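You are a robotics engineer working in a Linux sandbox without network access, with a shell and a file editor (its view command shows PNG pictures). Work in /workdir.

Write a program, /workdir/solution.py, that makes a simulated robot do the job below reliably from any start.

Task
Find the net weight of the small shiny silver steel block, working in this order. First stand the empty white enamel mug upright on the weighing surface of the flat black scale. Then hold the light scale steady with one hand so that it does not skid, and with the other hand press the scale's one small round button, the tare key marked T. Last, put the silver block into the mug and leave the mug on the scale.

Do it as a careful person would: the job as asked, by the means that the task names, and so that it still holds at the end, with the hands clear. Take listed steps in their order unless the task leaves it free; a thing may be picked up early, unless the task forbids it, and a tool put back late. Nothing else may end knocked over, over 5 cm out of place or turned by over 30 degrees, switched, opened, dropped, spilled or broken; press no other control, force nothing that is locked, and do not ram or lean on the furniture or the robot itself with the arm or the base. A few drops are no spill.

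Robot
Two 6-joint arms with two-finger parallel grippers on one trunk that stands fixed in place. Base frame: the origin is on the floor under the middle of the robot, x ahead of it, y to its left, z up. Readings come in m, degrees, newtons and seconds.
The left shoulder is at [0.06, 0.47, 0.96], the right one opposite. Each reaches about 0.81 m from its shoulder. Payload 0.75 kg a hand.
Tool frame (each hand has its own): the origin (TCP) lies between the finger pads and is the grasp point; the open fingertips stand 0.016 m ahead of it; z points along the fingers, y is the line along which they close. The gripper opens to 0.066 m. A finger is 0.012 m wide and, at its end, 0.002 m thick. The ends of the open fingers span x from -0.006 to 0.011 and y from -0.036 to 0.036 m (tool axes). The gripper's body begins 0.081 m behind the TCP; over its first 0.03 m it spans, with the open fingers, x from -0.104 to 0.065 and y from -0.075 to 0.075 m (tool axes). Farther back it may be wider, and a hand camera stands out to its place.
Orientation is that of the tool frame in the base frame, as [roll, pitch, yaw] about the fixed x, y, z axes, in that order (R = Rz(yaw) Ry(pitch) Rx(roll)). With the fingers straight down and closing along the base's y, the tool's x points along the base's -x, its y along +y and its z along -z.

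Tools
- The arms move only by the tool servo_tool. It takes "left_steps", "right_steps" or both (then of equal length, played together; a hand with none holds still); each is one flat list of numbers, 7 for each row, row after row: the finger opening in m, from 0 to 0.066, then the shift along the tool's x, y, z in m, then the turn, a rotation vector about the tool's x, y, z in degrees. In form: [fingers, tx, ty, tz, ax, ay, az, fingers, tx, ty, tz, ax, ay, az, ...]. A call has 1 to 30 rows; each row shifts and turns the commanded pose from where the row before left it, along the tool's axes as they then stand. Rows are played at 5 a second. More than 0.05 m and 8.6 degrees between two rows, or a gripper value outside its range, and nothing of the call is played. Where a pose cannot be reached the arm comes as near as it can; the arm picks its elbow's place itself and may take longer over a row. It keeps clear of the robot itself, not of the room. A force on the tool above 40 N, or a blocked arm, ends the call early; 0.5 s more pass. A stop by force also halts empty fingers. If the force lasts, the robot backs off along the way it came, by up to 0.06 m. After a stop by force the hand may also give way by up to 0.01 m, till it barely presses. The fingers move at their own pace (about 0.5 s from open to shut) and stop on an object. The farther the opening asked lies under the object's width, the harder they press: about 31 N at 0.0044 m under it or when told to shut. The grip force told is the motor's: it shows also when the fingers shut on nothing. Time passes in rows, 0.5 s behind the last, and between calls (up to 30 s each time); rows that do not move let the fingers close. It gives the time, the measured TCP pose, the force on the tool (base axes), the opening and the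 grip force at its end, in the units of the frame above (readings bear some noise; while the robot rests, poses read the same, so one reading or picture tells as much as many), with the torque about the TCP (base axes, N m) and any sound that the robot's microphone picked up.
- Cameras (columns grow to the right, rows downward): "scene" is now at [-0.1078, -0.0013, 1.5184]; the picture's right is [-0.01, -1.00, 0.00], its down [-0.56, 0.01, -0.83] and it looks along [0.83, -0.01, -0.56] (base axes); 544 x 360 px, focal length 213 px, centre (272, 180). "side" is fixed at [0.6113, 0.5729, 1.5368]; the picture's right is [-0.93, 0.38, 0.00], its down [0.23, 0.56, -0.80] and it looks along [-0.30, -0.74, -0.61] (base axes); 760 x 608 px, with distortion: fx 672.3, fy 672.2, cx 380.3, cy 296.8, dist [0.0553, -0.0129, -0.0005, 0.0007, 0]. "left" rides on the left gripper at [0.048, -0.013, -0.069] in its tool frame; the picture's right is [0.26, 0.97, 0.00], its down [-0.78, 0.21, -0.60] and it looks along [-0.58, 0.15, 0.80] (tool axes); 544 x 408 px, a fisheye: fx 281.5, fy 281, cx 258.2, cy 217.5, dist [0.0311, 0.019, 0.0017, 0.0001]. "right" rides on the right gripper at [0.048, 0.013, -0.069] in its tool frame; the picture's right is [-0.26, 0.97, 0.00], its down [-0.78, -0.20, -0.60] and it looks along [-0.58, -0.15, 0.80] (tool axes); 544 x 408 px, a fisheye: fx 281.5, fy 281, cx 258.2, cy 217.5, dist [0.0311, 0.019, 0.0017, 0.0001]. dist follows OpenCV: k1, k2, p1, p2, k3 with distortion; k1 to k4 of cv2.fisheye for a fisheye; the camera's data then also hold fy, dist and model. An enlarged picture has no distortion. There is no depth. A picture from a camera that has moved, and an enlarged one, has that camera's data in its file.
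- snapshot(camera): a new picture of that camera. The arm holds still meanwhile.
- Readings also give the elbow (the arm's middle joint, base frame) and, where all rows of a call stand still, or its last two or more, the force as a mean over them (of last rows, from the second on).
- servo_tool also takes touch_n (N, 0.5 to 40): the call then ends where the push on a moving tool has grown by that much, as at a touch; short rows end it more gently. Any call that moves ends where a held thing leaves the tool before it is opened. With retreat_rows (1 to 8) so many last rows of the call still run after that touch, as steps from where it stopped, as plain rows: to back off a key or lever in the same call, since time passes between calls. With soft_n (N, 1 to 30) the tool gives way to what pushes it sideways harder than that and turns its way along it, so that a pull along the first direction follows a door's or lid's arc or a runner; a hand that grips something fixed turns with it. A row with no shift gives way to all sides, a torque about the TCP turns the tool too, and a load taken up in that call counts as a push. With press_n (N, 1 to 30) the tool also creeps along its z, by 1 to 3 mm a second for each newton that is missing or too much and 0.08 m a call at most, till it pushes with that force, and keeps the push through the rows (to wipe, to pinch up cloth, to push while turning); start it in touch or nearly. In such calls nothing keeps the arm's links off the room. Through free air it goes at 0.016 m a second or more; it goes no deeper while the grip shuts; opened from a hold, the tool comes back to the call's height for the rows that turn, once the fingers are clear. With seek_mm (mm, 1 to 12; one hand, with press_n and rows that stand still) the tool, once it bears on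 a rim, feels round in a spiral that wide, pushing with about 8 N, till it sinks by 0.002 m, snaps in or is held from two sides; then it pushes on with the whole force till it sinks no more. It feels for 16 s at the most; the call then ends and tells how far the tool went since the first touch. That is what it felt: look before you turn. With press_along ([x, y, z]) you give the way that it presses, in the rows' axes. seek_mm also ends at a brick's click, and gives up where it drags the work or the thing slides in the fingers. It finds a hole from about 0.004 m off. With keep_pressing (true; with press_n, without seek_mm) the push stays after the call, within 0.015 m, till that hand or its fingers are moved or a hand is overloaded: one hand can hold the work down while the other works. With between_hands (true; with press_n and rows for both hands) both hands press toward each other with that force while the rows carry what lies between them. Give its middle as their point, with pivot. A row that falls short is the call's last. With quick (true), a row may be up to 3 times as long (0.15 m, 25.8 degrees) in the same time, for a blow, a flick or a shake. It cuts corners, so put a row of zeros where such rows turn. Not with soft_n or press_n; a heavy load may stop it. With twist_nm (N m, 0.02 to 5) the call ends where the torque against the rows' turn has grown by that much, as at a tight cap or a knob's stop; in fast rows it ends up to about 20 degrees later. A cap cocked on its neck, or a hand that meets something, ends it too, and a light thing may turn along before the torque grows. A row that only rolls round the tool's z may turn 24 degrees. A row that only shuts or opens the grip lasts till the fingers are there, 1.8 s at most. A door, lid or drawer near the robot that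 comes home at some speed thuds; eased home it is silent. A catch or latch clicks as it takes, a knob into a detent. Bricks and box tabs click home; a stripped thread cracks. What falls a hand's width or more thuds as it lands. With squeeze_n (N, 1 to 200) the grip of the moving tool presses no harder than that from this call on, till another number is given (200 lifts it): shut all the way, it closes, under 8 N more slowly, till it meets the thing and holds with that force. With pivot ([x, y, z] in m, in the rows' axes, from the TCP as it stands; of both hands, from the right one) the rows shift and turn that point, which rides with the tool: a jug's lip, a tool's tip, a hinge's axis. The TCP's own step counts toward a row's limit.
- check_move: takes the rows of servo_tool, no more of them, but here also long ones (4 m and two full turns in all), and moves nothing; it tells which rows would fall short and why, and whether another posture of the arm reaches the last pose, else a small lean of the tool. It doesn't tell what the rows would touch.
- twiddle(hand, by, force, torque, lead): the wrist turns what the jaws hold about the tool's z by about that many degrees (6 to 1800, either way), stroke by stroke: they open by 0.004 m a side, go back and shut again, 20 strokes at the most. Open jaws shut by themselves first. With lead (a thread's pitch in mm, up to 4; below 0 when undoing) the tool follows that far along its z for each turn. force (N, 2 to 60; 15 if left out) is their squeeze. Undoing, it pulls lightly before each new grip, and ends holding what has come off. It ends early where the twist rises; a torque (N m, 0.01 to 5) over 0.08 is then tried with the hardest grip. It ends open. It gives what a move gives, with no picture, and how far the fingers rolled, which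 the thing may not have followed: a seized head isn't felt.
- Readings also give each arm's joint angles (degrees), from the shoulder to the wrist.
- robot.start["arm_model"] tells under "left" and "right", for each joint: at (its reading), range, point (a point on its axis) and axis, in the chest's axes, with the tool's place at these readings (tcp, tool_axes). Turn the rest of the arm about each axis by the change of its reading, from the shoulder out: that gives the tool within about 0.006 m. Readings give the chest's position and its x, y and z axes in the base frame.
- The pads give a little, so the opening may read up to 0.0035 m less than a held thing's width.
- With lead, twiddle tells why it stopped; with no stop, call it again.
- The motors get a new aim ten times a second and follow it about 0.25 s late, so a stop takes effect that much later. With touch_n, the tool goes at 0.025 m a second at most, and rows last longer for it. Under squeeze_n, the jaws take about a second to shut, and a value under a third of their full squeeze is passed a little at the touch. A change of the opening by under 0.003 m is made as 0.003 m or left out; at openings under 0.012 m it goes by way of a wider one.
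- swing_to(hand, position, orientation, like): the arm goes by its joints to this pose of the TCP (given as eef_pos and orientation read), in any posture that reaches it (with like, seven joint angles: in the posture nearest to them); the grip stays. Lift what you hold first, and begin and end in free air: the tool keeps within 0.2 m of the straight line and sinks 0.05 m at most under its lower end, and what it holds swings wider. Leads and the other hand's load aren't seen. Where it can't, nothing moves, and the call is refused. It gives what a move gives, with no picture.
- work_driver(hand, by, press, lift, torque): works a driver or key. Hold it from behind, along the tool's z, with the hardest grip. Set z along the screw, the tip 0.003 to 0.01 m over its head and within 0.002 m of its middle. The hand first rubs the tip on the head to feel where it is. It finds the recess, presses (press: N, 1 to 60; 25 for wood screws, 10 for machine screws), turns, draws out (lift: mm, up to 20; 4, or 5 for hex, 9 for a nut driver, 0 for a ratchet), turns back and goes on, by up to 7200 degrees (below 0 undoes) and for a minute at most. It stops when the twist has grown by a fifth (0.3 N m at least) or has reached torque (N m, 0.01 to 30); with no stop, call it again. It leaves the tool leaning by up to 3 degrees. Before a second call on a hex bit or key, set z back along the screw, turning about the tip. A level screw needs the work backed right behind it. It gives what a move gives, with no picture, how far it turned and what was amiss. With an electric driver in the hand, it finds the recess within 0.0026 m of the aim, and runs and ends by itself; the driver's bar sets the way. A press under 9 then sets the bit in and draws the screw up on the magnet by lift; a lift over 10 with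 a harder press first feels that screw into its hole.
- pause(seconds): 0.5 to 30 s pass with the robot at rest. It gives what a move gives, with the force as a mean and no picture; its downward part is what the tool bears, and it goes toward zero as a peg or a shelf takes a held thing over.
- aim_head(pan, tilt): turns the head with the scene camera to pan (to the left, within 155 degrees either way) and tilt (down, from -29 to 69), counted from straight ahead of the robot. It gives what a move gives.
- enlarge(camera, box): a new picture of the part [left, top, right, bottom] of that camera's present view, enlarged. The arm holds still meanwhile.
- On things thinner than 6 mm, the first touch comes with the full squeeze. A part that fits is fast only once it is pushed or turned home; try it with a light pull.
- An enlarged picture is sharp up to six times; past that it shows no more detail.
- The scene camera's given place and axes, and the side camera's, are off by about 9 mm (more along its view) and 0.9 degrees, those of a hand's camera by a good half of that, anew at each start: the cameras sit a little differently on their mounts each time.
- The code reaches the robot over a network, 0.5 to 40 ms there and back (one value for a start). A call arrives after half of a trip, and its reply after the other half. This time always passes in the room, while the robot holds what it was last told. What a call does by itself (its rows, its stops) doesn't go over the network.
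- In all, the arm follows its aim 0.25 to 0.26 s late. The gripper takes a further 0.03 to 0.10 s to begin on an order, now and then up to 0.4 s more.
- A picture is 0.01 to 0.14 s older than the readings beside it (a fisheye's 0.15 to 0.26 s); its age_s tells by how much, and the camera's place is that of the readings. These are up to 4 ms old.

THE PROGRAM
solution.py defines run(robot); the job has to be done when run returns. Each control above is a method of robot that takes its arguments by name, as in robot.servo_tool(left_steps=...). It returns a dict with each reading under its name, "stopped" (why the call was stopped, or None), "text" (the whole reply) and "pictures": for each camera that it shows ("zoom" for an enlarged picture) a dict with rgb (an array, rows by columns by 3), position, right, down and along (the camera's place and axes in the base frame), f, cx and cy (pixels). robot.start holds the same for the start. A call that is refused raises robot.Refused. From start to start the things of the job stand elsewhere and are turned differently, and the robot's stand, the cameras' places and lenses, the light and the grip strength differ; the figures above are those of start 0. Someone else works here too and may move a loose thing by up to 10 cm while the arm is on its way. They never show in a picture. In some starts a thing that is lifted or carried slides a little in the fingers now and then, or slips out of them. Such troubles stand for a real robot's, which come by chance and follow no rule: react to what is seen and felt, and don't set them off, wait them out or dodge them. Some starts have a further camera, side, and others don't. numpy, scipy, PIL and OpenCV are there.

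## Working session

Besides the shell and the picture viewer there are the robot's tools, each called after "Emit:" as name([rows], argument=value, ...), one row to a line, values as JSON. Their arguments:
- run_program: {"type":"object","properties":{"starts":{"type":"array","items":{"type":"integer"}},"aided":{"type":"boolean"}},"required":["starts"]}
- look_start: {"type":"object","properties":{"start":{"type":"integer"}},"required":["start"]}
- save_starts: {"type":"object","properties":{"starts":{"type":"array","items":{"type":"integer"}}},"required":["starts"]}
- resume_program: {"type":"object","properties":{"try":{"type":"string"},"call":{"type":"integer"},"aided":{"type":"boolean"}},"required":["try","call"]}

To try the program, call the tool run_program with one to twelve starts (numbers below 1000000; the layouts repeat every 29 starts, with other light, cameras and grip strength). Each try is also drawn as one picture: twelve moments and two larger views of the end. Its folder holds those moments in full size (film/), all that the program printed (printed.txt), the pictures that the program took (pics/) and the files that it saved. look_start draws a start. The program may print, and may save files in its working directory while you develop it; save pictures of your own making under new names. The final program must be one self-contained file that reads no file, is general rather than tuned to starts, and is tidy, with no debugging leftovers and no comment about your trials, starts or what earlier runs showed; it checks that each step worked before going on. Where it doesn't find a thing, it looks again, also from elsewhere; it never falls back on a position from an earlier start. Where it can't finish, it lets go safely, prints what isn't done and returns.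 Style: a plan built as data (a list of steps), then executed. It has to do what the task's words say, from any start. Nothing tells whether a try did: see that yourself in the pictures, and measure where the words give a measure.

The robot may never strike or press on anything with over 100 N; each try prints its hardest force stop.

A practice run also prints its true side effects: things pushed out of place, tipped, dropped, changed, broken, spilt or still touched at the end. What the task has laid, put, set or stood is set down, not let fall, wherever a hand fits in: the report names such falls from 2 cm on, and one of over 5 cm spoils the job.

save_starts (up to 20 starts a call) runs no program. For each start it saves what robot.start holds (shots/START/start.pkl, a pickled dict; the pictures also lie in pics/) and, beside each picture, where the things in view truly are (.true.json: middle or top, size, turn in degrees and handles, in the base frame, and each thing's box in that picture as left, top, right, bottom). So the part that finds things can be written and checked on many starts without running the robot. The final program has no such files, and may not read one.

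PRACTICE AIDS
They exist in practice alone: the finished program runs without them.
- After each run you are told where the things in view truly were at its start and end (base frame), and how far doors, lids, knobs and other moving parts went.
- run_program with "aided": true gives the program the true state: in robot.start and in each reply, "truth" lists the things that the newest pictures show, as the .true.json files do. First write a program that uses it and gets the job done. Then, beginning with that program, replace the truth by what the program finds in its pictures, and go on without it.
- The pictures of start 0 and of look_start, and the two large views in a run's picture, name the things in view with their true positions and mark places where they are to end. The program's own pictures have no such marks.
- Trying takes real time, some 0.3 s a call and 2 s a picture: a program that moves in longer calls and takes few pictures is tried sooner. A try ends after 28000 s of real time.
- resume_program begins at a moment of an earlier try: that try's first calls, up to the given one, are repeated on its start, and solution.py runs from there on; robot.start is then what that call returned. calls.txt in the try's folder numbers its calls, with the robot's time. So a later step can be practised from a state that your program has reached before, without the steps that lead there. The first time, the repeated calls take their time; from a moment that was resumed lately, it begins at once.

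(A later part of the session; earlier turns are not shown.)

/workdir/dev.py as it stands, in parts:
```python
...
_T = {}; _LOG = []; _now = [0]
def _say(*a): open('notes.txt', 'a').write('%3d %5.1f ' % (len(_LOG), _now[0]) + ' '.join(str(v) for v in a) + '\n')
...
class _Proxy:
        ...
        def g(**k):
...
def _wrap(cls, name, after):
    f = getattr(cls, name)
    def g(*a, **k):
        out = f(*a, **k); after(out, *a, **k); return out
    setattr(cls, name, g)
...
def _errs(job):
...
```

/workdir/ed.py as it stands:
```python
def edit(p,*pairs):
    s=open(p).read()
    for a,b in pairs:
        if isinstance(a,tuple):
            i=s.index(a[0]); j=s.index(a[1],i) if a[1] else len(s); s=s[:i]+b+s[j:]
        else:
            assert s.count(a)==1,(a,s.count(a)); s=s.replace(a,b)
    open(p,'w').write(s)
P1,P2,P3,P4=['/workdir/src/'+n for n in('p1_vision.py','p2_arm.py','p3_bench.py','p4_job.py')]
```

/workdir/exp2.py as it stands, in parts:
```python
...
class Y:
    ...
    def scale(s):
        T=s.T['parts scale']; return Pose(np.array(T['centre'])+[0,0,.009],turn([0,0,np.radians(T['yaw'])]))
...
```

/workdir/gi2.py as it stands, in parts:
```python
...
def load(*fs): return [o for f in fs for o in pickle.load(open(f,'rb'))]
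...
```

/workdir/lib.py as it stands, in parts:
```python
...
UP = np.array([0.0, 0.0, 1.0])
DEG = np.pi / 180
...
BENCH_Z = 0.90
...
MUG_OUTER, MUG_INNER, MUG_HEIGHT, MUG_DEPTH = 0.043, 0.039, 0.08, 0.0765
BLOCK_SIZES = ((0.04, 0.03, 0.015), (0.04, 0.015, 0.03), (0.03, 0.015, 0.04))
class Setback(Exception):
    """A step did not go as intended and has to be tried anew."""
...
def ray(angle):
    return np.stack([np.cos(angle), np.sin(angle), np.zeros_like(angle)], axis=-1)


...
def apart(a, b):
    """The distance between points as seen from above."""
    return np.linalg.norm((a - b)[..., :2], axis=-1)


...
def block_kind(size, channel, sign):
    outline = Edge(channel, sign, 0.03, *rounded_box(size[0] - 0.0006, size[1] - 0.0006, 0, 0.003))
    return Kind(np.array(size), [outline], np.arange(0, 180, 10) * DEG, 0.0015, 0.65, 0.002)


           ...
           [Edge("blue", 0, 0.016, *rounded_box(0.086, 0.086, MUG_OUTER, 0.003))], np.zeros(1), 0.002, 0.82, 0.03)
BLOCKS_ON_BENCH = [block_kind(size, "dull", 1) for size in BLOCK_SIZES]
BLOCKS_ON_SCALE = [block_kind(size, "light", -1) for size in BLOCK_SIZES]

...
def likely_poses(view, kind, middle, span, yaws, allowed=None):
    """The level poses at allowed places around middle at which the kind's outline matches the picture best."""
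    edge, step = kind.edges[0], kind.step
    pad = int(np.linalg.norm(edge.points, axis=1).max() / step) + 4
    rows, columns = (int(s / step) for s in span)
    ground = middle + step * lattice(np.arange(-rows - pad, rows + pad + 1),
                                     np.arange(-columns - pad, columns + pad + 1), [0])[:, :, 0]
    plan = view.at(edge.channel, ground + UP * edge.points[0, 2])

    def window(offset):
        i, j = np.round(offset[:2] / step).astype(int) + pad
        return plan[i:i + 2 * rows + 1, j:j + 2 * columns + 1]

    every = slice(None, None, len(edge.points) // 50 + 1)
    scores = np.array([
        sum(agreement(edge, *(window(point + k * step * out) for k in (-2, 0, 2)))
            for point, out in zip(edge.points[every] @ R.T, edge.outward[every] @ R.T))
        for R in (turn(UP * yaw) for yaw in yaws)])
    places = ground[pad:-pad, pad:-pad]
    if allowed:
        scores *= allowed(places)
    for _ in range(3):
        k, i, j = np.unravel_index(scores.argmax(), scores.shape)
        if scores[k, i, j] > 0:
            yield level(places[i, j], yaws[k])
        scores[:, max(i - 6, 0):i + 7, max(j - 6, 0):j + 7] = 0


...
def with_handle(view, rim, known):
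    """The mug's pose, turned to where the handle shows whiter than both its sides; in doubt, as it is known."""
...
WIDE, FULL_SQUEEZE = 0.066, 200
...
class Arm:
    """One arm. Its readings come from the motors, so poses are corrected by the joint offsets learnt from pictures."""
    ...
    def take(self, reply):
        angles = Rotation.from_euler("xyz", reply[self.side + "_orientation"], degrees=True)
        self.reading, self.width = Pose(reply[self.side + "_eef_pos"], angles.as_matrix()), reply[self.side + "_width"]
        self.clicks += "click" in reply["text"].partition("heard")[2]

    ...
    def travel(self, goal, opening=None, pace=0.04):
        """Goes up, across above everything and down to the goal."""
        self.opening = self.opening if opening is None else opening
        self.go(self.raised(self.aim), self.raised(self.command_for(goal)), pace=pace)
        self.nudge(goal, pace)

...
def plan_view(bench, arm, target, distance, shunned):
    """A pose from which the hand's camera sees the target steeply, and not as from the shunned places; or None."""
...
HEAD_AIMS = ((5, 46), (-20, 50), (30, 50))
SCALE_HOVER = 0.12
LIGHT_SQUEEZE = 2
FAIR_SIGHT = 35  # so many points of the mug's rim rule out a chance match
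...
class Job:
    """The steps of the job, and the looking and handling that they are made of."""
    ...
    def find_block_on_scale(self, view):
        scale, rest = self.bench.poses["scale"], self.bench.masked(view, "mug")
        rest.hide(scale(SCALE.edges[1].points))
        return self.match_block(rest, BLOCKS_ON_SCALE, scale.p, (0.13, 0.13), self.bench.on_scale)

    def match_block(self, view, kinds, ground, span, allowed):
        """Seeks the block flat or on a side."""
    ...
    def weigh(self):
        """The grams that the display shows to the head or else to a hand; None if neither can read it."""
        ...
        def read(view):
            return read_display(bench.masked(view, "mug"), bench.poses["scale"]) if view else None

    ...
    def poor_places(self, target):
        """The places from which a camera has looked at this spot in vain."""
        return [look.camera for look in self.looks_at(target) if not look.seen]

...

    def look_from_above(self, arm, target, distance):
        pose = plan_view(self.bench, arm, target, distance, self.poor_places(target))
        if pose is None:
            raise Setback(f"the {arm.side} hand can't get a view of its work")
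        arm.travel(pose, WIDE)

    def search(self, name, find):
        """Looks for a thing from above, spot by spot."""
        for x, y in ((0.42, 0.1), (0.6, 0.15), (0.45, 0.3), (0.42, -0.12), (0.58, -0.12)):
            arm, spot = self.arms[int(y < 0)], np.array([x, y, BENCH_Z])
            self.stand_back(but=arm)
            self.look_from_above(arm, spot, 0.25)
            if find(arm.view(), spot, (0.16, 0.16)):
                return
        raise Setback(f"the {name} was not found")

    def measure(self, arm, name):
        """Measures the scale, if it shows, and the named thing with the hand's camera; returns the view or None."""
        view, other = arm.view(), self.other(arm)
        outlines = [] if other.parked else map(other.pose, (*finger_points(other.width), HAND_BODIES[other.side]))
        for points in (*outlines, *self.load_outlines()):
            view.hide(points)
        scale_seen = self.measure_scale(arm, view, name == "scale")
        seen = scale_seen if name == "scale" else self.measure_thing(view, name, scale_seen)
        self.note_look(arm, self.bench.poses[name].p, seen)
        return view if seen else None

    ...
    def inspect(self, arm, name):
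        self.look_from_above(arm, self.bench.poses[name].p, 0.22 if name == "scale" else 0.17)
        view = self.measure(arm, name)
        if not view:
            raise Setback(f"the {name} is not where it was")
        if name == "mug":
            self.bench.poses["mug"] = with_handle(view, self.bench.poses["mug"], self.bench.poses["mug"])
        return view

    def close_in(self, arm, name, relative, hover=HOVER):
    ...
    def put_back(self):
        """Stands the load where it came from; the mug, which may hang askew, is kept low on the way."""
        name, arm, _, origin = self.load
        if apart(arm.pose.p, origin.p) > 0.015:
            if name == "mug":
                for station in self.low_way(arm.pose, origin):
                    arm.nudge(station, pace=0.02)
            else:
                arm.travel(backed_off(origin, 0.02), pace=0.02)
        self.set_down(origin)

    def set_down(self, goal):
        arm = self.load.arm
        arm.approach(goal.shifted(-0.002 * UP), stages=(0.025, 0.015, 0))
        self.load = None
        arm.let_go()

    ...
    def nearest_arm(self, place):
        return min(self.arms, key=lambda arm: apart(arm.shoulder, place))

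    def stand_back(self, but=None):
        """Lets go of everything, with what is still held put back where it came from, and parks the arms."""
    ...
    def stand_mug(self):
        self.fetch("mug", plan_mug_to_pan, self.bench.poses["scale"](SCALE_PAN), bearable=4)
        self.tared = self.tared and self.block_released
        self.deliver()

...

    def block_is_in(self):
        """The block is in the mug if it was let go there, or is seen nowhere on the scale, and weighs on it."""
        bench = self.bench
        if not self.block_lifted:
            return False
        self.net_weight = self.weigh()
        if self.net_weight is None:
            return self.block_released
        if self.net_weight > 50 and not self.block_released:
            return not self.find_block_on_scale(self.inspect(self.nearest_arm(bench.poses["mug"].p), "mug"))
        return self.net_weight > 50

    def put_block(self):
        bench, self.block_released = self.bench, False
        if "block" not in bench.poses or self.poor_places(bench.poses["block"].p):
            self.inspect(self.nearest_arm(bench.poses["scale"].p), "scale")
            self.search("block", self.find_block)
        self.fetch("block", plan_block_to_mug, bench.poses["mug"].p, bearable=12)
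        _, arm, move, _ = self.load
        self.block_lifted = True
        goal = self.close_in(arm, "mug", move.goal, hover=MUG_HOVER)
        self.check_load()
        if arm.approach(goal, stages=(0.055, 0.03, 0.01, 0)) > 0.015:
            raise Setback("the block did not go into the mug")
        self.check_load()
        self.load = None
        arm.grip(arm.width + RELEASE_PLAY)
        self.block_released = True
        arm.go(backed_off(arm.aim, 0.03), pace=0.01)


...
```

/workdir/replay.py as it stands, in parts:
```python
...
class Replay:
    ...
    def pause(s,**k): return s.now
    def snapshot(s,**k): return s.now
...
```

```bash
cd /workdir && python3 - <<'E'
from ed import *
edit(P1,
("BLOCKS_ON_BENCH = [block_kind(size, \"dull\", 1) for size in BLOCK_SIZES]\nBLOCKS_ON_SCALE = ","DULL_BLOCKS = [block_kind(size, \"dull\", 1) for size in BLOCK_SIZES]\nBRIGHT_BLOCKS = "),
)
edit(P4,
("SCALE_HOVER = 0.12\n","SEARCH_SPOTS = np.array([[x, y, BENCH_Z] for x, y in ((0.42, 0.1), (0.6, 0.15), (0.45, 0.3), (0.42, -0.12), (0.58, -0.12))])\nSCALE_HOVER = 0.12\n"),
("BLOCKS_ON_BENCH","DULL_BLOCKS"),
("""        return self.match_block(rest, BLOCKS_ON_SCALE, scale.p, (0.13, 0.13), self.bench.on_scale)
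""","""        return self.match_block(rest, BRIGHT_BLOCKS, scale.p, (0.13, 0.13), self.bench.on_scale)

    def find_block_at_mug(self, view, middle, span):
        floor = self.bench.poses["mug"].p - MUG_DEPTH * UP
        inside = self.match_block(view, BRIGHT_BLOCKS, floor, (0.03, 0.03), lambda places: apart(places, floor) < 0.026)
        return inside or self.find_block_on_scale(view)
"""),
("""        for _ in range(3):
            if grams is not None:
                break
            self.look_from_above(arm, display, 0.17)
            grams = read(self.measure(arm, "scale"))
""","""        for _ in range(3):
            if grams is not None or not self.look_from_above(arm, display, 0.17):
                break
            grams = read(self.measure(arm, "scale"))
"""),
(("    def look_from_above(","    def measure(self"),'''    def look_from_above(self, arm, target, distance):
        """Brings the hand's camera over the target; tells whether the arm reaches a place for that."""
        pose = plan_view(self.bench, arm, target, distance, self.poor_places(target))
        if pose:
            arm.travel(pose, WIDE)
        return bool(pose)

    def search(self, name, find, spots=SEARCH_SPOTS):
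        """Looks for a thing from above, spot by spot."""
        for spot in spots:
            arm = self.nearest_arm(spot)
            self.stand_back(but=arm)
            if self.look_from_above(arm, spot, 0.25) and find(arm.view(), spot, (0.16, 0.16)):
                return
        raise Setback(f"the {name} was not found")

'''),
("""        self.look_from_above(arm, self.bench.poses[name].p, 0.22 if name == "scale" else 0.17)
        view = self.measure(arm, name)
""","""        if not self.look_from_above(arm, self.bench.poses[name].p, 0.22 if name == "scale" else 0.17):
            raise Setback(f"the {arm.side} hand can't get a view of the {name}")
        view = self.measure(arm, name)
"""),
("""            self.bench.poses["mug"] = with_handle(view, self.bench.poses["mug"], self.bench.poses["mug"])
        return view
""","""            self.bench.poses["mug"] = with_handle(view, self.bench.poses["mug"], self.bench.poses["mug"])
"""),
("""        self.set_down(origin)

""","""        self.set_down(origin)
        self.block_lifted = self.block_lifted and name != "block"

"""),
("self.tared = self.tared and self.block_released","self.tared = self.tared and self.block_lifted"),
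(("    def block_is_in(","    def put_block("),'''    def block_is_in(self):
        """The block weighs on the scale, and it was let go in the mug or is seen there after a slip."""
        if not self.block_lifted:
            return False
        self.net_weight = self.weigh()
        if self.net_weight is None:
            return self.block_released
        return self.net_weight > 50 and (self.block_released or self.block_fell_in())

    def block_fell_in(self):
        """Seeks the block in the mug and around it, from other sides each time."""
        poses = self.bench.poses
        self.inspect(self.nearest_arm(poses["mug"].p), "mug")
        around = 0.07 * ray(np.arange(0, 360, 90) * DEG + len(self.looks)) - MUG_HEIGHT * UP
        self.search("block", self.find_block_at_mug, poses["mug"].p + [0 * UP, *around])
        return apart(poses["block"].p, poses["mug"].p) < MUG_INNER

'''),
)
E
cat > drop3.py <<'E'


# dev: let the block fall near the mug, several times
_drops = []; _armed = []
_ci = Job.close_in
def _close_in(j, arm, name, *a, **k):
    if j.load and j.load.name == 'block' and name == 'mug' and len(_drops) < 3:
        _armed.append(j)
    return _ci(j, arm, name, *a, **k)
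Job.close_in = _close_in
_play = Arm.play
def _pl(a, commands, **o):
    if not _armed: return _play(a, commands, **o)
    j = _armed.pop(); rng = np.random.default_rng(int(abs(a.aim.p[0]) * 1e6)); rows = []
    want = rng.uniform(*[(.065, .1), (.05, .08), (0, .02)][len(_drops)])
    k = int(np.argmin([abs(apart(c.p, j.bench.poses['mug'].p) - want) + 10 * (c.p[2] < 1.04) for c in commands]))
    _play(a, commands[:k + 1] + commands[k:k + 1] * 2)
    a.opening = .06; _play(a, [a.aim] * 3)
    j.load = None; _drops.append(k); a.take(a.robot.pause(seconds=1)); a.robot.snapshot(camera='scene'); a.robot.snapshot(camera=a.side)
    o = _T.get('steel spacer block'); _say('DROP row %d/%d' % (k, len(commands)), a.pose.p * 1e3, o and (o['centre'], o.get('tilt')), 'mug', _T['enamel mug']['centre'], _T['enamel mug'].get('tilt'))
    raise Setback('dev drop')
Arm.play = _pl
_wrap(Job, 'match_block', lambda o, j, v, kinds, g, *a: _say('    MATCH', 'bright' if kinds is BRIGHT_BLOCKS else 'dull', '%.3f' % g[2], o, *(_errs(j)[-3:] if o else [])))
E
./mk dev drop3.py; awk 'length>120' lib.py; grep -n "__bool__\|__len__" lib.py
```

```text
1651 lib.py
SEARCH_SPOTS = np.array([[x, y, BENCH_Z] for x, y in ((0.42, 0.1), (0.6, 0.15), (0.45, 0.3), (0.42, -0.12), (0.58, -0.12))])
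```

```bash
cd /workdir && python3 - <<'E'
from ed import *
edit(P4,(("SEARCH_SPOTS =","SCALE_HOVER ="),"SEARCH_SPOTS = BENCH_Z * UP + [[0.42, 0.1, 0], [0.6, 0.15, 0], [0.45, 0.3, 0], [0.42, -0.12, 0], [0.58, -0.12, 0]]\n"))
E
./mk dev drop3.py; awk 'length>120' lib.py
```

```text
1651 lib.py
```

Emit:
run_program(starts=[1048,1049,1050,1051,1052,1053,1056,1059], aided=true)

```text
start 1048: the program crashed; ended at 263 s after 186 calls; force stops 0; side effects: none; picture: runs/048_start1048/film.png
truly, at the start (base frame, m): enamel mug middle [0.407, -0.09, 0.94], turned 138.0 degrees; parts scale pan top [0.472, 0.112, 0.918], turned -173.0 degrees; parts scale middle [0.47, 0.13, 0.909], turned -173.0 degrees; hydraulic shop press middle [-2.18, -0.52, 0.765], turned 90.0 degrees; parts scale tare button middle [0.405, 0.209, 0.919], slid to -0.0 (shut 0.0, open 0.002); steel spacer block middle [0.339, 0.158, 0.907], turned 97.0 degrees; tinned lug on a board middle [0.4, -0.42, 0.911], turned -90.0 degrees; wire splice with sleeve middle [0.4, -0.6, 0.907], turned 100.0 degrees; dial gauge plunger middle [0.55, -0.34, 1.054], slid to -0.0 (shut 0.0, open 0.03); solder spool middle [0.5, -0.453, 0.914], turned -90.0 degrees; dial gauge stand middle [0.563, -0.34, 0.995], turned -90.0 degrees; finishing rag middle [0.533, 0.314, 0.902], its own corners [[0.613, 0.278, 0.901], [0.609, 0.278, 0.903], [0.46, 0.281, 0.901], [0.457, 0.284, 0.901]], 55% lying open; tapper spindle middle [0.46, -0.86, 1.06], slid to 0.0 (shut 0.0, open 0.012)
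truly, at the end (base frame, m): enamel mug middle [0.46, 0.111, 0.958], turned -153.0 degrees; parts scale pan top [0.474, 0.114, 0.918], turned -173.0 degrees; parts scale middle [0.471, 0.132, 0.909], turned -173.0 degrees; hydraulic shop press middle [-2.18, -0.52, 0.765], turned 90.0 degrees; parts scale tare button middle [0.406, 0.21, 0.919], slid to -0.0 (shut 0.0, open 0.002); steel spacer block middle [0.407, 0.133, 0.925], turned -152.0 degrees; paint shaker switch middle [0.654, 0.06, 0.929], turned to -0.0 degrees (shut 0.0, open 50.0); tinned lug on a board middle [0.4, -0.42, 0.911], turned -90.0 degrees; finishing rag middle [0.533, 0.314, 0.902], its own corners [[0.613, 0.278, 0.901], [0.609, 0.278, 0.903], [0.46, 0.281, 0.901], [0.457, 0.284, 0.901]], 55% lying open; wire splice with sleeve middle [0.4, -0.6, 0.907], turned 100.0 degrees; tape drawer middle [0.476, 0.252, 0.765], slid to 0.0 (shut 0.0, open 0.328); dial gauge plunger middle [0.55, -0.34, 1.054], slid to -0.0 (shut 0.0, open 0.03); solder spool middle [0.5, -0.453, 0.914], turned -90.0 degrees; soldering iron lead middle [0.624, -0.194, 0.906]; paint shaker cradle middle [0.78, 0.12, 1.001], turned to -40.0 degrees (shut -40.0, open 40.0); paint shaker middle [0.773, 0.12, 0.935], turned -90.0 degrees
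truly, parts that move: parts scale tare button slides from 0 (shut) to 2 (open) mm: -0 at the start, -0 to 2 on the way, -0 at the end; dial gauge plunger slides from 0 (shut) to 30 (open) mm: -0 at the start, -0 to -0 on the way, -0 at the end; tapper spindle slides from 0 (shut) to 12 (open) mm: 0 at the start, 0 to 0 on the way, 0 at the end; paint shaker switch turns from 0 (shut) to 50 (open) degrees: -0 at the start, -0 to -0 on the way, -0 at the end; paint shaker cradle turns from -40 (shut) to 40 (open) degrees: -40 at the start, -40 to -40 on the way, -40 at the end; tape drawer slides from 0 (shut) to 328 (open) mm: 0 at the start, 0 to 0 on the way, 0 at the end; screwdriver drawer slides from 0 (shut) to 328 (open) mm: -0 at the start, -0 to -0 on the way, -0 at the end; soldering station dial turns from 0 (shut) to 200 (open) degrees: 0 at the start, 0 to 0 on the way, 0 at the end
Trying to put the block into the mug: dev drop
Traceback (most recent call last):
  File "solution.py", line 1732, in run
    try: _run(_Proxy(robot))
         ~~~~^^^^^^^^^^^^^^^
  File "solution.py", line 1636, in run
    left = list(dropwhile(lambda step: step.done(job), PLAN))
  File "solution.py", line 1636, in <lambda>
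    left = list(dropwhile(lambda step: step.done(job), PLAN))
                                       ~~~~~~~~~^^^^^
  File "solution.py", line 1585, in block_is_in
    return self.net_weight > 50 and (self.block_released or self.block_fell_in())
                                                            ~~~~~~~~~~~~~~~~~~^^
  File "solution.py", line 1593, in block_fell_in
    return apart(poses["block"].p, poses["mug"].p) < MUG_INNER
                 ~~~~~^^^^^^^^^
KeyError: 'block'

start 1049: the program ran to its end; ended at 880 s after 545 calls; force stops 3, the hardest at 40 N; side effects: none; picture: runs/048_start1049/film.png
truly, at the start (base frame, m): enamel mug middle [0.436, 0.097, 0.94], turned 95.0 degrees; parts scale pan top [0.549, 0.311, 0.918], turned -3.0 degrees; parts scale middle [0.548, 0.293, 0.909], turned -3.0 degrees; hydraulic shop press middle [-2.18, -0.37, 0.765], turned 90.0 degrees; parts scale tare button middle [0.598, 0.204, 0.919], slid to -0.0 (shut 0.0, open 0.002); steel spacer block middle [0.311, 0.262, 0.907], turned 94.0 degrees; wire splice with sleeve middle [0.4, -0.45, 0.907], turned 100.0 degrees; tapper spindle middle [0.46, -0.71, 1.06], slid to 0.0 (shut 0.0, open 0.012); tinned lug on a board middle [0.4, -0.27, 0.911], turned -90.0 degrees; tapper crank middle [0.46, -0.769, 1.151], turned to 0.0 degrees (shut 0.0, open 4320.0); solder spool middle [0.5, -0.303, 0.914], turned -90.0 degrees; dial gauge plunger middle [0.55, -0.19, 1.054], slid to -0.0 (shut 0.0, open 0.03); finishing rag middle [0.533, 0.464, 0.902], its own corners [[0.613, 0.428, 0.901], [0.609, 0.428, 0.903], [0.46, 0.431, 0.901], [0.457, 0.434, 0.901]], 55% lying open; paint shaker switch middle [0.654, 0.21, 0.929], turned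 to -0.0 degrees (shut 0.0, open 50.0); marker drawer middle [0.476, -0.548, 0.765], slid to 0.0 (shut 0.0, open 0.328); powder coated bracket middle [0.34, 0.65, 0.917], turned 100.0 degrees
truly, at the end (base frame, m): enamel mug middle [0.529, 0.29, 0.958], turned 149.0 degrees; parts scale pan top [0.546, 0.272, 0.918], turned -3.0 degrees; parts scale middle [0.545, 0.254, 0.909], turned -3.0 degrees; hydraulic shop press middle [-2.18, -0.37, 0.765], turned 90.0 degrees; parts scale tare button middle [0.596, 0.165, 0.919], slid to -0.0 (shut 0.0, open 0.002); steel spacer block middle [0.55, 0.28, 0.937], turned -17.0 degrees; wire splice with sleeve middle [0.4, -0.45, 0.907], turned 100.0 degrees; powder coated bracket middle [0.34, 0.65, 0.917], turned 100.0 degrees; tinned lug on a board middle [0.4, -0.27, 0.911], turned -90.0 degrees; tapper crank middle [0.46, -0.769, 1.151], turned to 0.0 degrees (shut 0.0, open 4320.0); finishing rag middle [0.532, 0.463, 0.902], its own corners [[0.613, 0.428, 0.901], [0.609, 0.429, 0.903], [0.452, 0.433, 0.902], [0.457, 0.431, 0.901]], 55% lying open; gummed carburetor middle [0.42, 0.75, 0.926], turned 105.0 degrees; solder spool middle [0.5, -0.303, 0.914], turned -90.0 degrees; dial gauge plunger middle [0.55, -0.19, 1.054], slid to -0.0 (shut 0.0, open 0.03)
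truly, parts that move: parts scale tare button slides from 0 (shut) to 2 (open) mm: -0 at the start, -0 to 0.9 on the way, -0 at the end; tapper spindle slides from 0 (shut) to 12 (open) mm: 0 at the start, 0 to 0 on the way, 0 at the end; tapper crank turns from 0 (shut) to 4320 (open) degrees: 0 at the start, 0 to 0 on the way, 0 at the end; dial gauge plunger slides from 0 (shut) to 30 (open) mm: -0 at the start, -0 to -0 on the way, -0 at the end; paint shaker switch turns from 0 (shut) to 50 (open) degrees: -0 at the start, -0 to 0.2 on the way, 0.1 at the end; marker drawer slides from 0 (shut) to 328 (open) mm: 0 at the start, 0 to 0 on the way, 0 at the end; paint shaker cradle turns from -40 (shut) to 40 (open) degrees: -40 at the start, -40 to -40 on the way, -40 at the end; ultrasonic cleaner switch turns from 0 (shut) to 50 (open) degrees: -0 at the start, -0 to -0 on the way, -0 at the end
Trying to put the block into the mug: dev drop
Trying to put the block into the mug: dev drop
Trying to put the block into the mug: the block is not where it was
Trying to put the block into the mug: the block is not where it was
Trying to put the block into the mug: dev drop
Trying to put the block into the mug: the block is not well in the fingers
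Trying to put the block into the mug: the left arm was stopped: stopped in row 3 (left hand): the held thing left the tool; the commanded pose is now the measured one
Trying to put the block into the mug: the block is not well in the fingers
Trying to put the block into the mug: the block is not well in the fingers
Done; the display shows a net weight of 140 g.

start 1050: the program ran to its end; ended at 605 s after 458 calls; force stops 0; side effects: none; picture: runs/048_start1050/film.png
truly, at the start (base frame, m): enamel mug middle [0.42, 0.021, 0.94], turned 148.0 degrees; parts scale pan top [0.534, 0.258, 0.918], turned -2.0 degrees; parts scale middle [0.533, 0.24, 0.909], turned -2.0 degrees; hydraulic shop press middle [-2.18, -0.37, 0.765], turned 90.0 degrees; parts scale tare button middle [0.586, 0.152, 0.919], slid to -0.0 (shut 0.0, open 0.002); steel spacer block middle [0.303, 0.291, 0.907], turned 59.0 degrees; wire splice with sleeve middle [0.4, -0.45, 0.907], turned 100.0 degrees; tapper spindle middle [0.46, -0.71, 1.06], slid to 0.0 (shut 0.0, open 0.012); tinned lug on a board middle [0.4, -0.27, 0.911], turned -90.0 degrees; tapper crank middle [0.46, -0.769, 1.151], turned to 0.0 degrees (shut 0.0, open 4320.0); solder spool middle [0.5, -0.303, 0.914], turned -90.0 degrees; dial gauge plunger middle [0.55, -0.19, 1.054], slid to -0.0 (shut 0.0, open 0.03); marker drawer middle [0.476, -0.548, 0.765], slid to 0.0 (shut 0.0, open 0.328); dial gauge stand middle [0.563, -0.19, 0.995], turned -90.0 degrees; finishing rag middle [0.533, 0.464, 0.902], its own corners [[0.613, 0.428, 0.901], [0.609, 0.428, 0.903], [0.46, 0.431, 0.901], [0.457, 0.434, 0.901]], 55% lying open; paint shaker switch middle [0.654, 0.21, 0.929], turned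 to -0.0 degrees (shut 0.0, open 50.0)
truly, at the end (base frame, m): enamel mug middle [0.518, 0.261, 0.958], turned -139.0 degrees; parts scale pan top [0.534, 0.258, 0.918], turned -2.0 degrees; parts scale middle [0.533, 0.24, 0.909], turned -2.0 degrees; hydraulic shop press middle [-2.18, -0.37, 0.765], turned 90.0 degrees; parts scale tare button middle [0.586, 0.152, 0.919], slid to -0.0 (shut 0.0, open 0.002); steel spacer block middle [0.532, 0.266, 0.929], turned -77.0 degrees; wire splice with sleeve middle [0.4, -0.45, 0.907], turned 100.0 degrees; powder coated bracket middle [0.34, 0.65, 0.917], turned 100.0 degrees; tapper spindle middle [0.46, -0.71, 1.06], slid to 0.0 (shut 0.0, open 0.012); tinned lug on a board middle [0.4, -0.27, 0.911], turned -90.0 degrees; tapper crank middle [0.46, -0.769, 1.151], turned to 0.0 degrees (shut 0.0, open 4320.0); finishing rag middle [0.533, 0.464, 0.902], its own corners [[0.613, 0.428, 0.901], [0.609, 0.428, 0.903], [0.46, 0.431, 0.901], [0.457, 0.434, 0.901]], 55% lying open; solder spool middle [0.5, -0.303, 0.914], turned -90.0 degrees; gummed carburetor middle [0.42, 0.75, 0.926], turned 105.0 degrees; dial gauge plunger middle [0.55, -0.19, 1.054], slid to -0.0 (shut 0.0, open 0.03)
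truly, parts that move: parts scale tare button slides from 0 (shut) to 2 (open) mm: -0 at the start, -0 to 1.6 on the way, -0 at the end; tapper spindle slides from 0 (shut) to 12 (open) mm: 0 at the start, 0 to 0 on the way, 0 at the end; tapper crank turns from 0 (shut) to 4320 (open) degrees: 0 at the start, 0 to 0 on the way, 0 at the end; dial gauge plunger slides from 0 (shut) to 30 (open) mm: -0 at the start, -0 to -0 on the way, -0 at the end; marker drawer slides from 0 (shut) to 328 (open) mm: 0 at the start, 0 to 0 on the way, 0 at the end; paint shaker switch turns from 0 (shut) to 50 (open) degrees: -0 at the start, -0 to -0 on the way, -0 at the end; paint shaker cradle turns from -40 (shut) to 40 (open) degrees: -40 at the start, -40 to -40 on the way, -40 at the end; tape drawer slides from 0 (shut) to 328 (open) mm: 0 at the start, 0 to 0 on the way, 0 at the end
Trying to put the block into the mug: dev drop
Trying to put the block into the mug: dev drop
Trying to put the block into the mug: dev drop
Trying to put the block into the mug: the block can't be brought to its place
Trying to put the block into the mug: the block can't be brought to its place
Trying to put the block into the mug: the block can't be brought to its place
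Trying to put the block into the mug: the block can't be brought to its place
Trying to put the block into the mug: the block can't be brought to its place
Trying to put the block into the mug: the block can't be brought to its place
Trying to put the block into the mug: the block can't be brought to its place
Trying to put the block into the mug: the block can't be brought to its place
Trying to put the block into the mug: the block can't be brought to its place
Not done: put the block into the mug

start 1051: the program crashed; ended at 351 s after 243 calls; force stops 0; side effects: none; picture: runs/048_start1051/film.png
truly, at the start (base frame, m): enamel mug middle [0.434, -0.121, 0.94], turned 57.0 degrees; parts scale pan top [0.428, 0.19, 0.918], turned 76.0 degrees; parts scale middle [0.445, 0.186, 0.909], turned 76.0 degrees; parts scale tare button middle [0.542, 0.219, 0.919], slid to -0.0 (shut 0.0, open 0.002); steel spacer block middle [0.368, 0.021, 0.907], turned -51.0 degrees; wire splice with sleeve middle [0.4, -0.55, 0.907], turned 100.0 degrees; tinned lug on a board middle [0.4, -0.37, 0.911], turned -90.0 degrees; dial gauge plunger middle [0.55, -0.29, 1.054], slid to -0.0 (shut 0.0, open 0.03); solder spool middle [0.5, -0.403, 0.914], turned -90.0 degrees; dial gauge stand middle [0.563, -0.29, 0.995], turned -90.0 degrees; finishing rag middle [0.533, 0.364, 0.902], its own corners [[0.613, 0.328, 0.901], [0.609, 0.328, 0.903], [0.46, 0.331, 0.901], [0.457, 0.334, 0.901]], 55% lying open; tapper crank middle [0.46, -0.869, 1.151], turned to 0.0 degrees (shut 0.0, open 4320.0); paint shaker switch middle [0.654, 0.11, 0.929], turned to -0.0 degrees (shut 0.0, open 50.0)
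truly, at the end (base frame, m): enamel mug middle [0.399, 0.195, 0.958], turned 162.0 degrees; parts scale pan top [0.428, 0.19, 0.918], turned 76.0 degrees; parts scale middle [0.445, 0.186, 0.909], turned 76.0 degrees; hydraulic shop press middle [-2.18, -0.47, 0.765], turned 90.0 degrees; parts scale tare button middle [0.542, 0.219, 0.919], slid to -0.0 (shut 0.0, open 0.002); steel spacer block middle [0.385, 0.125, 0.925], turned -77.0 degrees; wire splice with sleeve middle [0.4, -0.55, 0.907], turned 100.0 degrees; tinned lug on a board middle [0.4, -0.37, 0.911], turned -90.0 degrees; finishing rag middle [0.533, 0.364, 0.902], its own corners [[0.613, 0.328, 0.901], [0.609, 0.328, 0.903], [0.46, 0.331, 0.901], [0.457, 0.334, 0.901]], 55% lying open; solder spool middle [0.5, -0.403, 0.914], turned -90.0 degrees; dial gauge plunger middle [0.55, -0.29, 1.054], slid to -0.0 (shut 0.0, open 0.03); paint shaker switch middle [0.654, 0.11, 0.929], turned to -0.0 degrees (shut 0.0, open 50.0); powder coated bracket middle [0.34, 0.55, 0.917], turned 100.0 degrees; tape drawer middle [0.476, 0.302, 0.765], slid to 0.0 (shut 0.0, open 0.328); dial gauge stand middle [0.563, -0.29, 0.995], turned -90.0 degrees; paint shaker cradle middle [0.78, 0.17, 1.001], turned to -40.0 degrees (shut -40.0, open 40.0)
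truly, parts that move: parts scale tare button slides from 0 (shut) to 2 (open) mm: -0 at the start, -0 to 2 on the way, -0 at the end; dial gauge plunger slides from 0 (shut) to 30 (open) mm: -0 at the start, -0 to -0 on the way, -0 at the end; tapper crank turns from 0 (shut) to 4320 (open) degrees: 0 at the start, 0 to 0 on the way, 0 at the end; paint shaker switch turns from 0 (shut) to 50 (open) degrees: -0 at the start, -0 to -0 on the way, -0 at the end; tape drawer slides from 0 (shut) to 328 (open) mm: 0 at the start, 0 to 0 on the way, 0 at the end; screwdriver drawer slides from 0 (shut) to 328 (open) mm: -0 at the start, -0 to -0 on the way, -0 at the end; paint shaker cradle turns from -40 (shut) to 40 (open) degrees: -40 at the start, -40 to -40 on the way, -40 at the end; soldering station dial turns from 0 (shut) to 200 (open) degrees: 0 at the start, 0 to 0 on the way, 0 at the end
Trying to hold the scale and press its tare key: the mug has been moved
Trying to put the block into the mug: dev drop
Traceback (most recent call last):
  File "solution.py", line 1732, in run
    try: _run(_Proxy(robot))
         ~~~~^^^^^^^^^^^^^^^
  File "solution.py", line 1636, in run
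    left = list(dropwhile(lambda step: step.done(job), PLAN))
  File "solution.py", line 1636, in <lambda>
    left = list(dropwhile(lambda step: step.done(job), PLAN))
                                       ~~~~~~~~~^^^^^
  File "solution.py", line 1585, in block_is_in
    return self.net_weight > 50 and (self.block_released or self.block_fell_in())
                                                            ~~~~~~~~~~~~~~~~~~^^
  File "solution.py", line 1593, in block_fell_in
    return apart(poses["block"].p, poses["mug"].p) < MUG_INNER
                 ~~~~~^^^^^^^^^
KeyError: 'block'

start 1052: the program crashed; ended at 411 s after 273 calls; force stops 0; side effects: none; picture: runs/048_start1052/film.png
truly, at the start (base frame, m): enamel mug middle [0.405, -0.138, 0.94], turned -168.0 degrees; parts scale pan top [0.495, 0.119, 0.918], turned 116.0 degrees; parts scale middle [0.511, 0.127, 0.909], turned 116.0 degrees; hydraulic shop press middle [-2.18, -0.52, 0.765], turned 90.0 degrees; parts scale tare button middle [0.564, 0.214, 0.919], slid to -0.0 (shut 0.0, open 0.002); steel spacer block middle [0.297, 0.106, 0.907], turned 81.0 degrees; finishing rag middle [0.533, 0.314, 0.902], its own corners [[0.613, 0.278, 0.901], [0.609, 0.278, 0.903], [0.46, 0.281, 0.901], [0.457, 0.284, 0.901]], 55% lying open; dial gauge plunger middle [0.55, -0.34, 1.054], slid to -0.0 (shut 0.0, open 0.03); powder coated bracket middle [0.34, 0.5, 0.917], turned 100.0 degrees; tinned lug on a board middle [0.4, -0.42, 0.911], turned -90.0 degrees; dial gauge stand middle [0.563, -0.34, 0.995], turned -90.0 degrees; tape drawer middle [0.476, 0.252, 0.765], slid to 0.0 (shut 0.0, open 0.328); soldering iron lead middle [0.624, -0.194, 0.906]
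truly, at the end (base frame, m): enamel mug middle [0.508, 0.118, 0.958], turned -93.0 degrees; parts scale pan top [0.496, 0.12, 0.918], turned 117.0 degrees; parts scale middle [0.512, 0.128, 0.909], turned 117.0 degrees; hydraulic shop press middle [-2.18, -0.52, 0.765], turned 90.0 degrees; parts scale tare button middle [0.565, 0.216, 0.919], slid to -0.0 (shut 0.0, open 0.002); steel spacer block middle [0.504, 0.145, 0.942], turned 121.0 degrees; finishing rag middle [0.533, 0.314, 0.902], its own corners [[0.613, 0.278, 0.901], [0.609, 0.278, 0.903], [0.46, 0.281, 0.901], [0.457, 0.284, 0.901]], 55% lying open; tinned lug on a board middle [0.4, -0.42, 0.911], turned -90.0 degrees; paint shaker switch middle [0.654, 0.06, 0.929], turned to -0.0 degrees (shut 0.0, open 50.0); wire splice with sleeve middle [0.4, -0.6, 0.907], turned 100.0 degrees; dial gauge plunger middle [0.55, -0.34, 1.054], slid to -0.0 (shut 0.0, open 0.03); solder spool middle [0.5, -0.453, 0.914], turned -90.0 degrees; ultrasonic cleaner switch middle [0.679, 0.4, 0.954], turned to -0.0 degrees (shut 0.0, open 50.0); paint shaker cradle middle [0.78, 0.12, 1.001], turned to -40.0 degrees (shut -40.0, open 40.0); paint shaker middle [0.773, 0.12, 0.935], turned -90.0 degrees; tape drawer middle [0.476, 0.252, 0.765], slid to 0.0 (shut 0.0, open 0.328)
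truly, parts that move: parts scale tare button slides from 0 (shut) to 2 (open) mm: -0 at the start, -0 to 2 on the way, -0 at the end; dial gauge plunger slides from 0 (shut) to 30 (open) mm: -0 at the start, -0 to -0 on the way, -0 at the end; tape drawer slides from 0 (shut) to 328 (open) mm: 0 at the start, 0 to 0 on the way, 0 at the end; paint shaker switch turns from 0 (shut) to 50 (open) degrees: -0 at the start, -0 to -0 on the way, -0 at the end; paint shaker cradle turns from -40 (shut) to 40 (open) degrees: -40 at the start, -40 to -40 on the way, -40 at the end; screwdriver drawer slides from 0 (shut) to 328 (open) mm: -0 at the start, -0 to -0 on the way, -0 at the end; soldering station dial turns from 0 (shut) to 200 (open) degrees: 0 at the start, 0 to 0 on the way, 0 at the end; ultrasonic cleaner switch turns from 0 (shut) to 50 (open) degrees: -0 at the start, -0 to -0 on the way, -0 at the end
Trying to stand the mug on the scale: the mug is not where it was
Trying to put the block into the mug: dev drop
Trying to put the block into the mug: dev drop
Trying to put the block into the mug: dev drop
Traceback (most recent call last):
  File "solution.py", line 1732, in run
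    try: _run(_Proxy(robot))
         ~~~~^^^^^^^^^^^^^^^
  File "solution.py", line 1636, in run
    left = list(dropwhile(lambda step: step.done(job), PLAN))
  File "solution.py", line 1636, in <lambda>
    left = list(dropwhile(lambda step: step.done(job), PLAN))
                                       ~~~~~~~~~^^^^^
  File "solution.py", line 1585, in block_is_in
    return self.net_weight > 50 and (self.block_released or self.block_fell_in())
                                                            ~~~~~~~~~~~~~~~~~~^^
  File "solution.py", line 1593, in block_fell_in
    return apart(poses["block"].p, poses["mug"].p) < MUG_INNER
                 ~~~~~^^^^^^^^^
KeyError: 'block'

start 1053: the program crashed; ended at 414 s after 284 calls; force stops 0; side effects: none; picture: runs/048_start1053/film.png
truly, at the start (base frame, m): enamel mug middle [0.505, -0.089, 0.94], turned 74.0 degrees; parts scale pan top [0.575, 0.107, 0.918], turned 97.0 degrees; parts scale middle [0.593, 0.109, 0.909], turned 97.0 degrees; hydraulic shop press middle [-2.08, -0.47, 0.765], turned 90.0 degrees; parts scale tare button middle [0.672, 0.174, 0.919], slid to -0.0 (shut 0.0, open 0.002); steel spacer block middle [0.425, 0.223, 0.907], turned -9.0 degrees; wire splice with sleeve middle [0.5, -0.55, 0.907], turned 100.0 degrees; tinned lug on a board middle [0.5, -0.37, 0.911], turned -90.0 degrees; solder spool middle [0.6, -0.403, 0.914], turned -90.0 degrees; dial gauge plunger middle [0.65, -0.29, 1.054], slid to -0.0 (shut 0.0, open 0.03); tapper spindle middle [0.56, -0.81, 1.06], slid to 0.0 (shut 0.0, open 0.012)
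truly, at the end (base frame, m): enamel mug middle [0.574, 0.111, 0.958], turned 90.0 degrees; parts scale pan top [0.577, 0.11, 0.918], turned 96.0 degrees; parts scale middle [0.595, 0.112, 0.909], turned 96.0 degrees; hydraulic shop press middle [-2.08, -0.47, 0.765], turned 90.0 degrees; parts scale tare button middle [0.674, 0.176, 0.919], slid to -0.0 (shut 0.0, open 0.002); steel spacer block middle [0.565, 0.097, 0.942], turned 152.0 degrees; finishing rag middle [0.633, 0.364, 0.902], its own corners [[0.713, 0.328, 0.901], [0.709, 0.328, 0.903], [0.56, 0.331, 0.901], [0.557, 0.334, 0.901]], 55% lying open; paint shaker switch middle [0.754, 0.11, 0.929], turned to -0.0 degrees (shut 0.0, open 50.0); wire splice with sleeve middle [0.5, -0.55, 0.907], turned 100.0 degrees; tape drawer middle [0.576, 0.302, 0.765], slid to 0.0 (shut 0.0, open 0.328); tinned lug on a board middle [0.5, -0.37, 0.911], turned -90.0 degrees; soldering iron lead middle [0.724, -0.144, 0.906]; paint shaker cradle middle [0.88, 0.17, 1.001], turned to -40.0 degrees (shut -40.0, open 40.0); powder coated bracket middle [0.44, 0.55, 0.917], turned 100.0 degrees; solder spool middle [0.6, -0.403, 0.914], turned -90.0 degrees; paint shaker middle [0.873, 0.17, 0.935], turned -90.0 degrees
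truly, parts that move: parts scale tare button slides from 0 (shut) to 2 (open) mm: -0 at the start, -0 to 1.6 on the way, -0 at the end; dial gauge plunger slides from 0 (shut) to 30 (open) mm: -0 at the start, -0 to -0 on the way, -0 at the end; tapper spindle slides from 0 (shut) to 12 (open) mm: 0 at the start, 0 to 0 on the way, 0 at the end; paint shaker switch turns from 0 (shut) to 50 (open) degrees: -0 at the start, -0 to -0 on the way, -0 at the end; screwdriver drawer slides from 0 (shut) to 328 (open) mm: -0 at the start, -0 to -0 on the way, -0 at the end; soldering station dial turns from 0 (shut) to 200 (open) degrees: 0 at the start, 0 to 0 on the way, 0 at the end; tape drawer slides from 0 (shut) to 328 (open) mm: 0 at the start, 0 to 0 on the way, 0 at the end; paint shaker cradle turns from -40 (shut) to 40 (open) degrees: -40 at the start, -40 to -40 on the way, -40 at the end
Trying to put the block into the mug: dev drop
Trying to put the block into the mug: the block can't be brought to its place
Trying to put the block into the mug: dev drop
Trying to put the block into the mug: dev drop
Traceback (most recent call last):
  File "solution.py", line 1732, in run
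    try: _run(_Proxy(robot))
         ~~~~^^^^^^^^^^^^^^^
  File "solution.py", line 1636, in run
    left = list(dropwhile(lambda step: step.done(job), PLAN))
  File "solution.py", line 1636, in <lambda>
    left = list(dropwhile(lambda step: step.done(job), PLAN))
                                       ~~~~~~~~~^^^^^
  File "solution.py", line 1585, in block_is_in
    return self.net_weight > 50 and (self.block_released or self.block_fell_in())
                                                            ~~~~~~~~~~~~~~~~~~^^
  File "solution.py", line 1593, in block_fell_in
    return apart(poses["block"].p, poses["mug"].p) < MUG_INNER
                 ~~~~~^^^^^^^^^
KeyError: 'block'

start 1056: the program crashed; ended at 221 s after 155 calls; force stops 0; side effects: none; picture: runs/048_start1056/film.png
truly, at the start (base frame, m): enamel mug middle [0.331, -0.121, 0.94], turned 159.0 degrees; parts scale pan top [0.501, 0.093, 0.918], turned 90.0 degrees; parts scale middle [0.519, 0.093, 0.909], turned 90.0 degrees; parts scale tare button middle [0.605, 0.148, 0.919], slid to -0.0 (shut 0.0, open 0.002); steel spacer block middle [0.363, 0.148, 0.907], turned -140.0 degrees; tinned lug on a board middle [0.4, -0.47, 0.911], turned -90.0 degrees; dial gauge plunger middle [0.55, -0.39, 1.054], slid to -0.0 (shut 0.0, open 0.03); solder spool middle [0.5, -0.503, 0.914], turned -90.0 degrees; wire splice with sleeve middle [0.4, -0.65, 0.907], turned 100.0 degrees; dial gauge stand middle [0.563, -0.39, 0.995], turned -90.0 degrees; powder coated bracket middle [0.34, 0.45, 0.917], turned 100.0 degrees; finishing rag middle [0.533, 0.264, 0.902], its own corners [[0.613, 0.228, 0.901], [0.609, 0.228, 0.903], [0.46, 0.231, 0.901], [0.457, 0.234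, 0.901]], 55% lying open; tape drawer middle [0.476, 0.202, 0.765], slid to 0.0 (shut 0.0, open 0.328); gummed carburetor middle [0.42, 0.55, 0.926], turned 105.0 degrees
truly, at the end (base frame, m): enamel mug middle [0.481, 0.085, 0.958], turned -172.0 degrees; parts scale pan top [0.501, 0.093, 0.918], turned 90.0 degrees; parts scale middle [0.519, 0.093, 0.909], turned 90.0 degrees; parts scale tare button middle [0.605, 0.148, 0.919], slid to -0.0 (shut 0.0, open 0.002); steel spacer block middle [0.451, 0.126, 0.933], turned -83.0 degrees; finishing rag middle [0.533, 0.264, 0.902], its own corners [[0.613, 0.228, 0.901], [0.609, 0.228, 0.903], [0.46, 0.231, 0.901], [0.457, 0.234, 0.901]], 55% lying open; tinned lug on a board middle [0.4, -0.47, 0.911], turned -90.0 degrees; dial gauge plunger middle [0.55, -0.39, 1.054], slid to -0.0 (shut 0.0, open 0.03); paint shaker switch middle [0.654, 0.01, 0.929], turned to -0.0 degrees (shut 0.0, open 50.0); wire splice with sleeve middle [0.4, -0.65, 0.907], turned 100.0 degrees; solder spool middle [0.5, -0.503, 0.914], turned -90.0 degrees; ultrasonic cleaner switch middle [0.679, 0.35, 0.954], turned to -0.0 degrees (shut 0.0, open 50.0); tape drawer middle [0.476, 0.202, 0.765], slid to 0.0 (shut 0.0, open 0.328); powder coated bracket middle [0.34, 0.45, 0.917], turned 100.0 degrees; paint shaker cradle middle [0.78, 0.07, 1.001], turned to -40.0 degrees (shut -40.0, open 40.0); dial gauge stand middle [0.563, -0.39, 0.995], turned -90.0 degrees
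truly, parts that move: parts scale tare button slides from 0 (shut) to 2 (open) mm: -0 at the start, -0 to 2 on the way, -0 at the end; dial gauge plunger slides from 0 (shut) to 30 (open) mm: -0 at the start, -0 to -0 on the way, -0 at the end; tape drawer slides from 0 (shut) to 328 (open) mm: 0 at the start, 0 to 0 on the way, 0 at the end; paint shaker switch turns from 0 (shut) to 50 (open) degrees: -0 at the start, -0 to -0 on the way, -0 at the end; ultrasonic cleaner switch turns from 0 (shut) to 50 (open) degrees: -0 at the start, -0 to -0 on the way, -0 at the end; paint shaker cradle turns from -40 (shut) to 40 (open) degrees: -40 at the start, -40 to -40 on the way, -40 at the end; screwdriver drawer slides from 0 (shut) to 328 (open) mm: -0 at the start, -0 to -0 on the way, -0 at the end; soldering station dial turns from 0 (shut) to 200 (open) degrees: 0 at the start, 0 to 0 on the way, 0 at the end
Trying to put the block into the mug: dev drop
Traceback (most recent call last):
  File "solution.py", line 1732, in run
    try: _run(_Proxy(robot))
         ~~~~^^^^^^^^^^^^^^^
  File "solution.py", line 1636, in run
    left = list(dropwhile(lambda step: step.done(job), PLAN))
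  File "solution.py", line 1636, in <lambda>
    left = list(dropwhile(lambda step: step.done(job), PLAN))
                                       ~~~~~~~~~^^^^^
  File "solution.py", line 1585, in block_is_in
    return self.net_weight > 50 and (self.block_released or self.block_fell_in())
                                                            ~~~~~~~~~~~~~~~~~~^^
  File "solution.py", line 1593, in block_fell_in
    return apart(poses["block"].p, poses["mug"].p) < MUG_INNER
                 ~~~~~^^^^^^^^^
KeyError: 'block'

start 1059: the program crashed; ended at 284 s after 198 calls; force stops 0; side effects: none; picture: runs/048_start1059/film.png
truly, at the start (base frame, m): enamel mug middle [0.51, -0.097, 0.94], turned 64.0 degrees; parts scale pan top [0.531, 0.194, 0.918], turned -56.0 degrees; parts scale middle [0.516, 0.184, 0.909], turned -56.0 degrees; parts scale tare button middle [0.476, 0.09, 0.919], slid to -0.0 (shut 0.0, open 0.002); steel spacer block middle [0.474, 0.013, 0.907], turned 140.0 degrees; tinned lug on a board middle [0.5, -0.37, 0.911], turned -90.0 degrees; dial gauge plunger middle [0.65, -0.29, 1.054], slid to -0.0 (shut 0.0, open 0.03)
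truly, at the end (base frame, m): enamel mug middle [0.543, 0.194, 0.958], turned 11.0 degrees; parts scale pan top [0.531, 0.194, 0.918], turned -56.0 degrees; parts scale middle [0.516, 0.184, 0.909], turned -56.0 degrees; parts scale tare button middle [0.476, 0.09, 0.919], slid to -0.0 (shut 0.0, open 0.002); steel spacer block middle [0.491, 0.137, 0.925], turned 153.0 degrees; finishing rag middle [0.633, 0.364, 0.902], its own corners [[0.713, 0.328, 0.901], [0.709, 0.328, 0.903], [0.56, 0.331, 0.901], [0.557, 0.334, 0.901]], 55% lying open; wire splice with sleeve middle [0.5, -0.55, 0.907], turned 100.0 degrees; tinned lug on a board middle [0.5, -0.37, 0.911], turned -90.0 degrees; paint shaker switch middle [0.754, 0.11, 0.929], turned to -0.0 degrees (shut 0.0, open 50.0); powder coated bracket middle [0.44, 0.55, 0.917], turned 100.0 degrees; tape drawer middle [0.576, 0.302, 0.765], slid to 0.0 (shut 0.0, open 0.328); solder spool middle [0.6, -0.403, 0.914], turned -90.0 degrees; paint shaker cradle middle [0.88, 0.17, 1.001], turned to -40.0 degrees (shut -40.0, open 40.0)
truly, parts that move: parts scale tare button slides from 0 (shut) to 2 (open) mm: -0 at the start, -0 to 1 on the way, -0 at the end; dial gauge plunger slides from 0 (shut) to 30 (open) mm: -0 at the start, -0 to -0 on the way, -0 at the end; paint shaker switch turns from 0 (shut) to 50 (open) degrees: -0 at the start, -0 to -0 on the way, -0 at the end; screwdriver drawer slides from 0 (shut) to 328 (open) mm: 0 at the start, 0 to 0 on the way, 0 at the end; soldering station dial turns from 0 (shut) to 200 (open) degrees: 0 at the start, 0 to 0 on the way, 0 at the end; tape drawer slides from 0 (shut) to 328 (open) mm: 0 at the start, 0 to 0 on the way, 0 at the end; ultrasonic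 cleaner switch turns from 0 (shut) to 50 (open) degrees: -0 at the start, -0 to -0 on the way, -0 at the end; paint shaker cradle turns from -40 (shut) to 40 (open) degrees: -40 at the start, -40 to -40 on the way, -40 at the end
Trying to put the block into the mug: dev drop
Trying to put the block into the mug: the block is not where it was
Traceback (most recent call last):
  File "solution.py", line 1732, in run
    try: _run(_Proxy(robot))
         ~~~~^^^^^^^^^^^^^^^
  File "solution.py", line 1636, in run
    left = list(dropwhile(lambda step: step.done(job), PLAN))
  File "solution.py", line 1636, in <lambda>
    left = list(dropwhile(lambda step: step.done(job), PLAN))
                                       ~~~~~~~~~^^^^^
  File "solution.py", line 1585, in block_is_in
    return self.net_weight > 50 and (self.block_released or self.block_fell_in())
                                                            ~~~~~~~~~~~~~~~~~~^^
  File "solution.py", line 1593, in block_fell_in
    return apart(poses["block"].p, poses["mug"].p) < MUG_INNER
                 ~~~~~^^^^^^^^^
KeyError: 'block'
```

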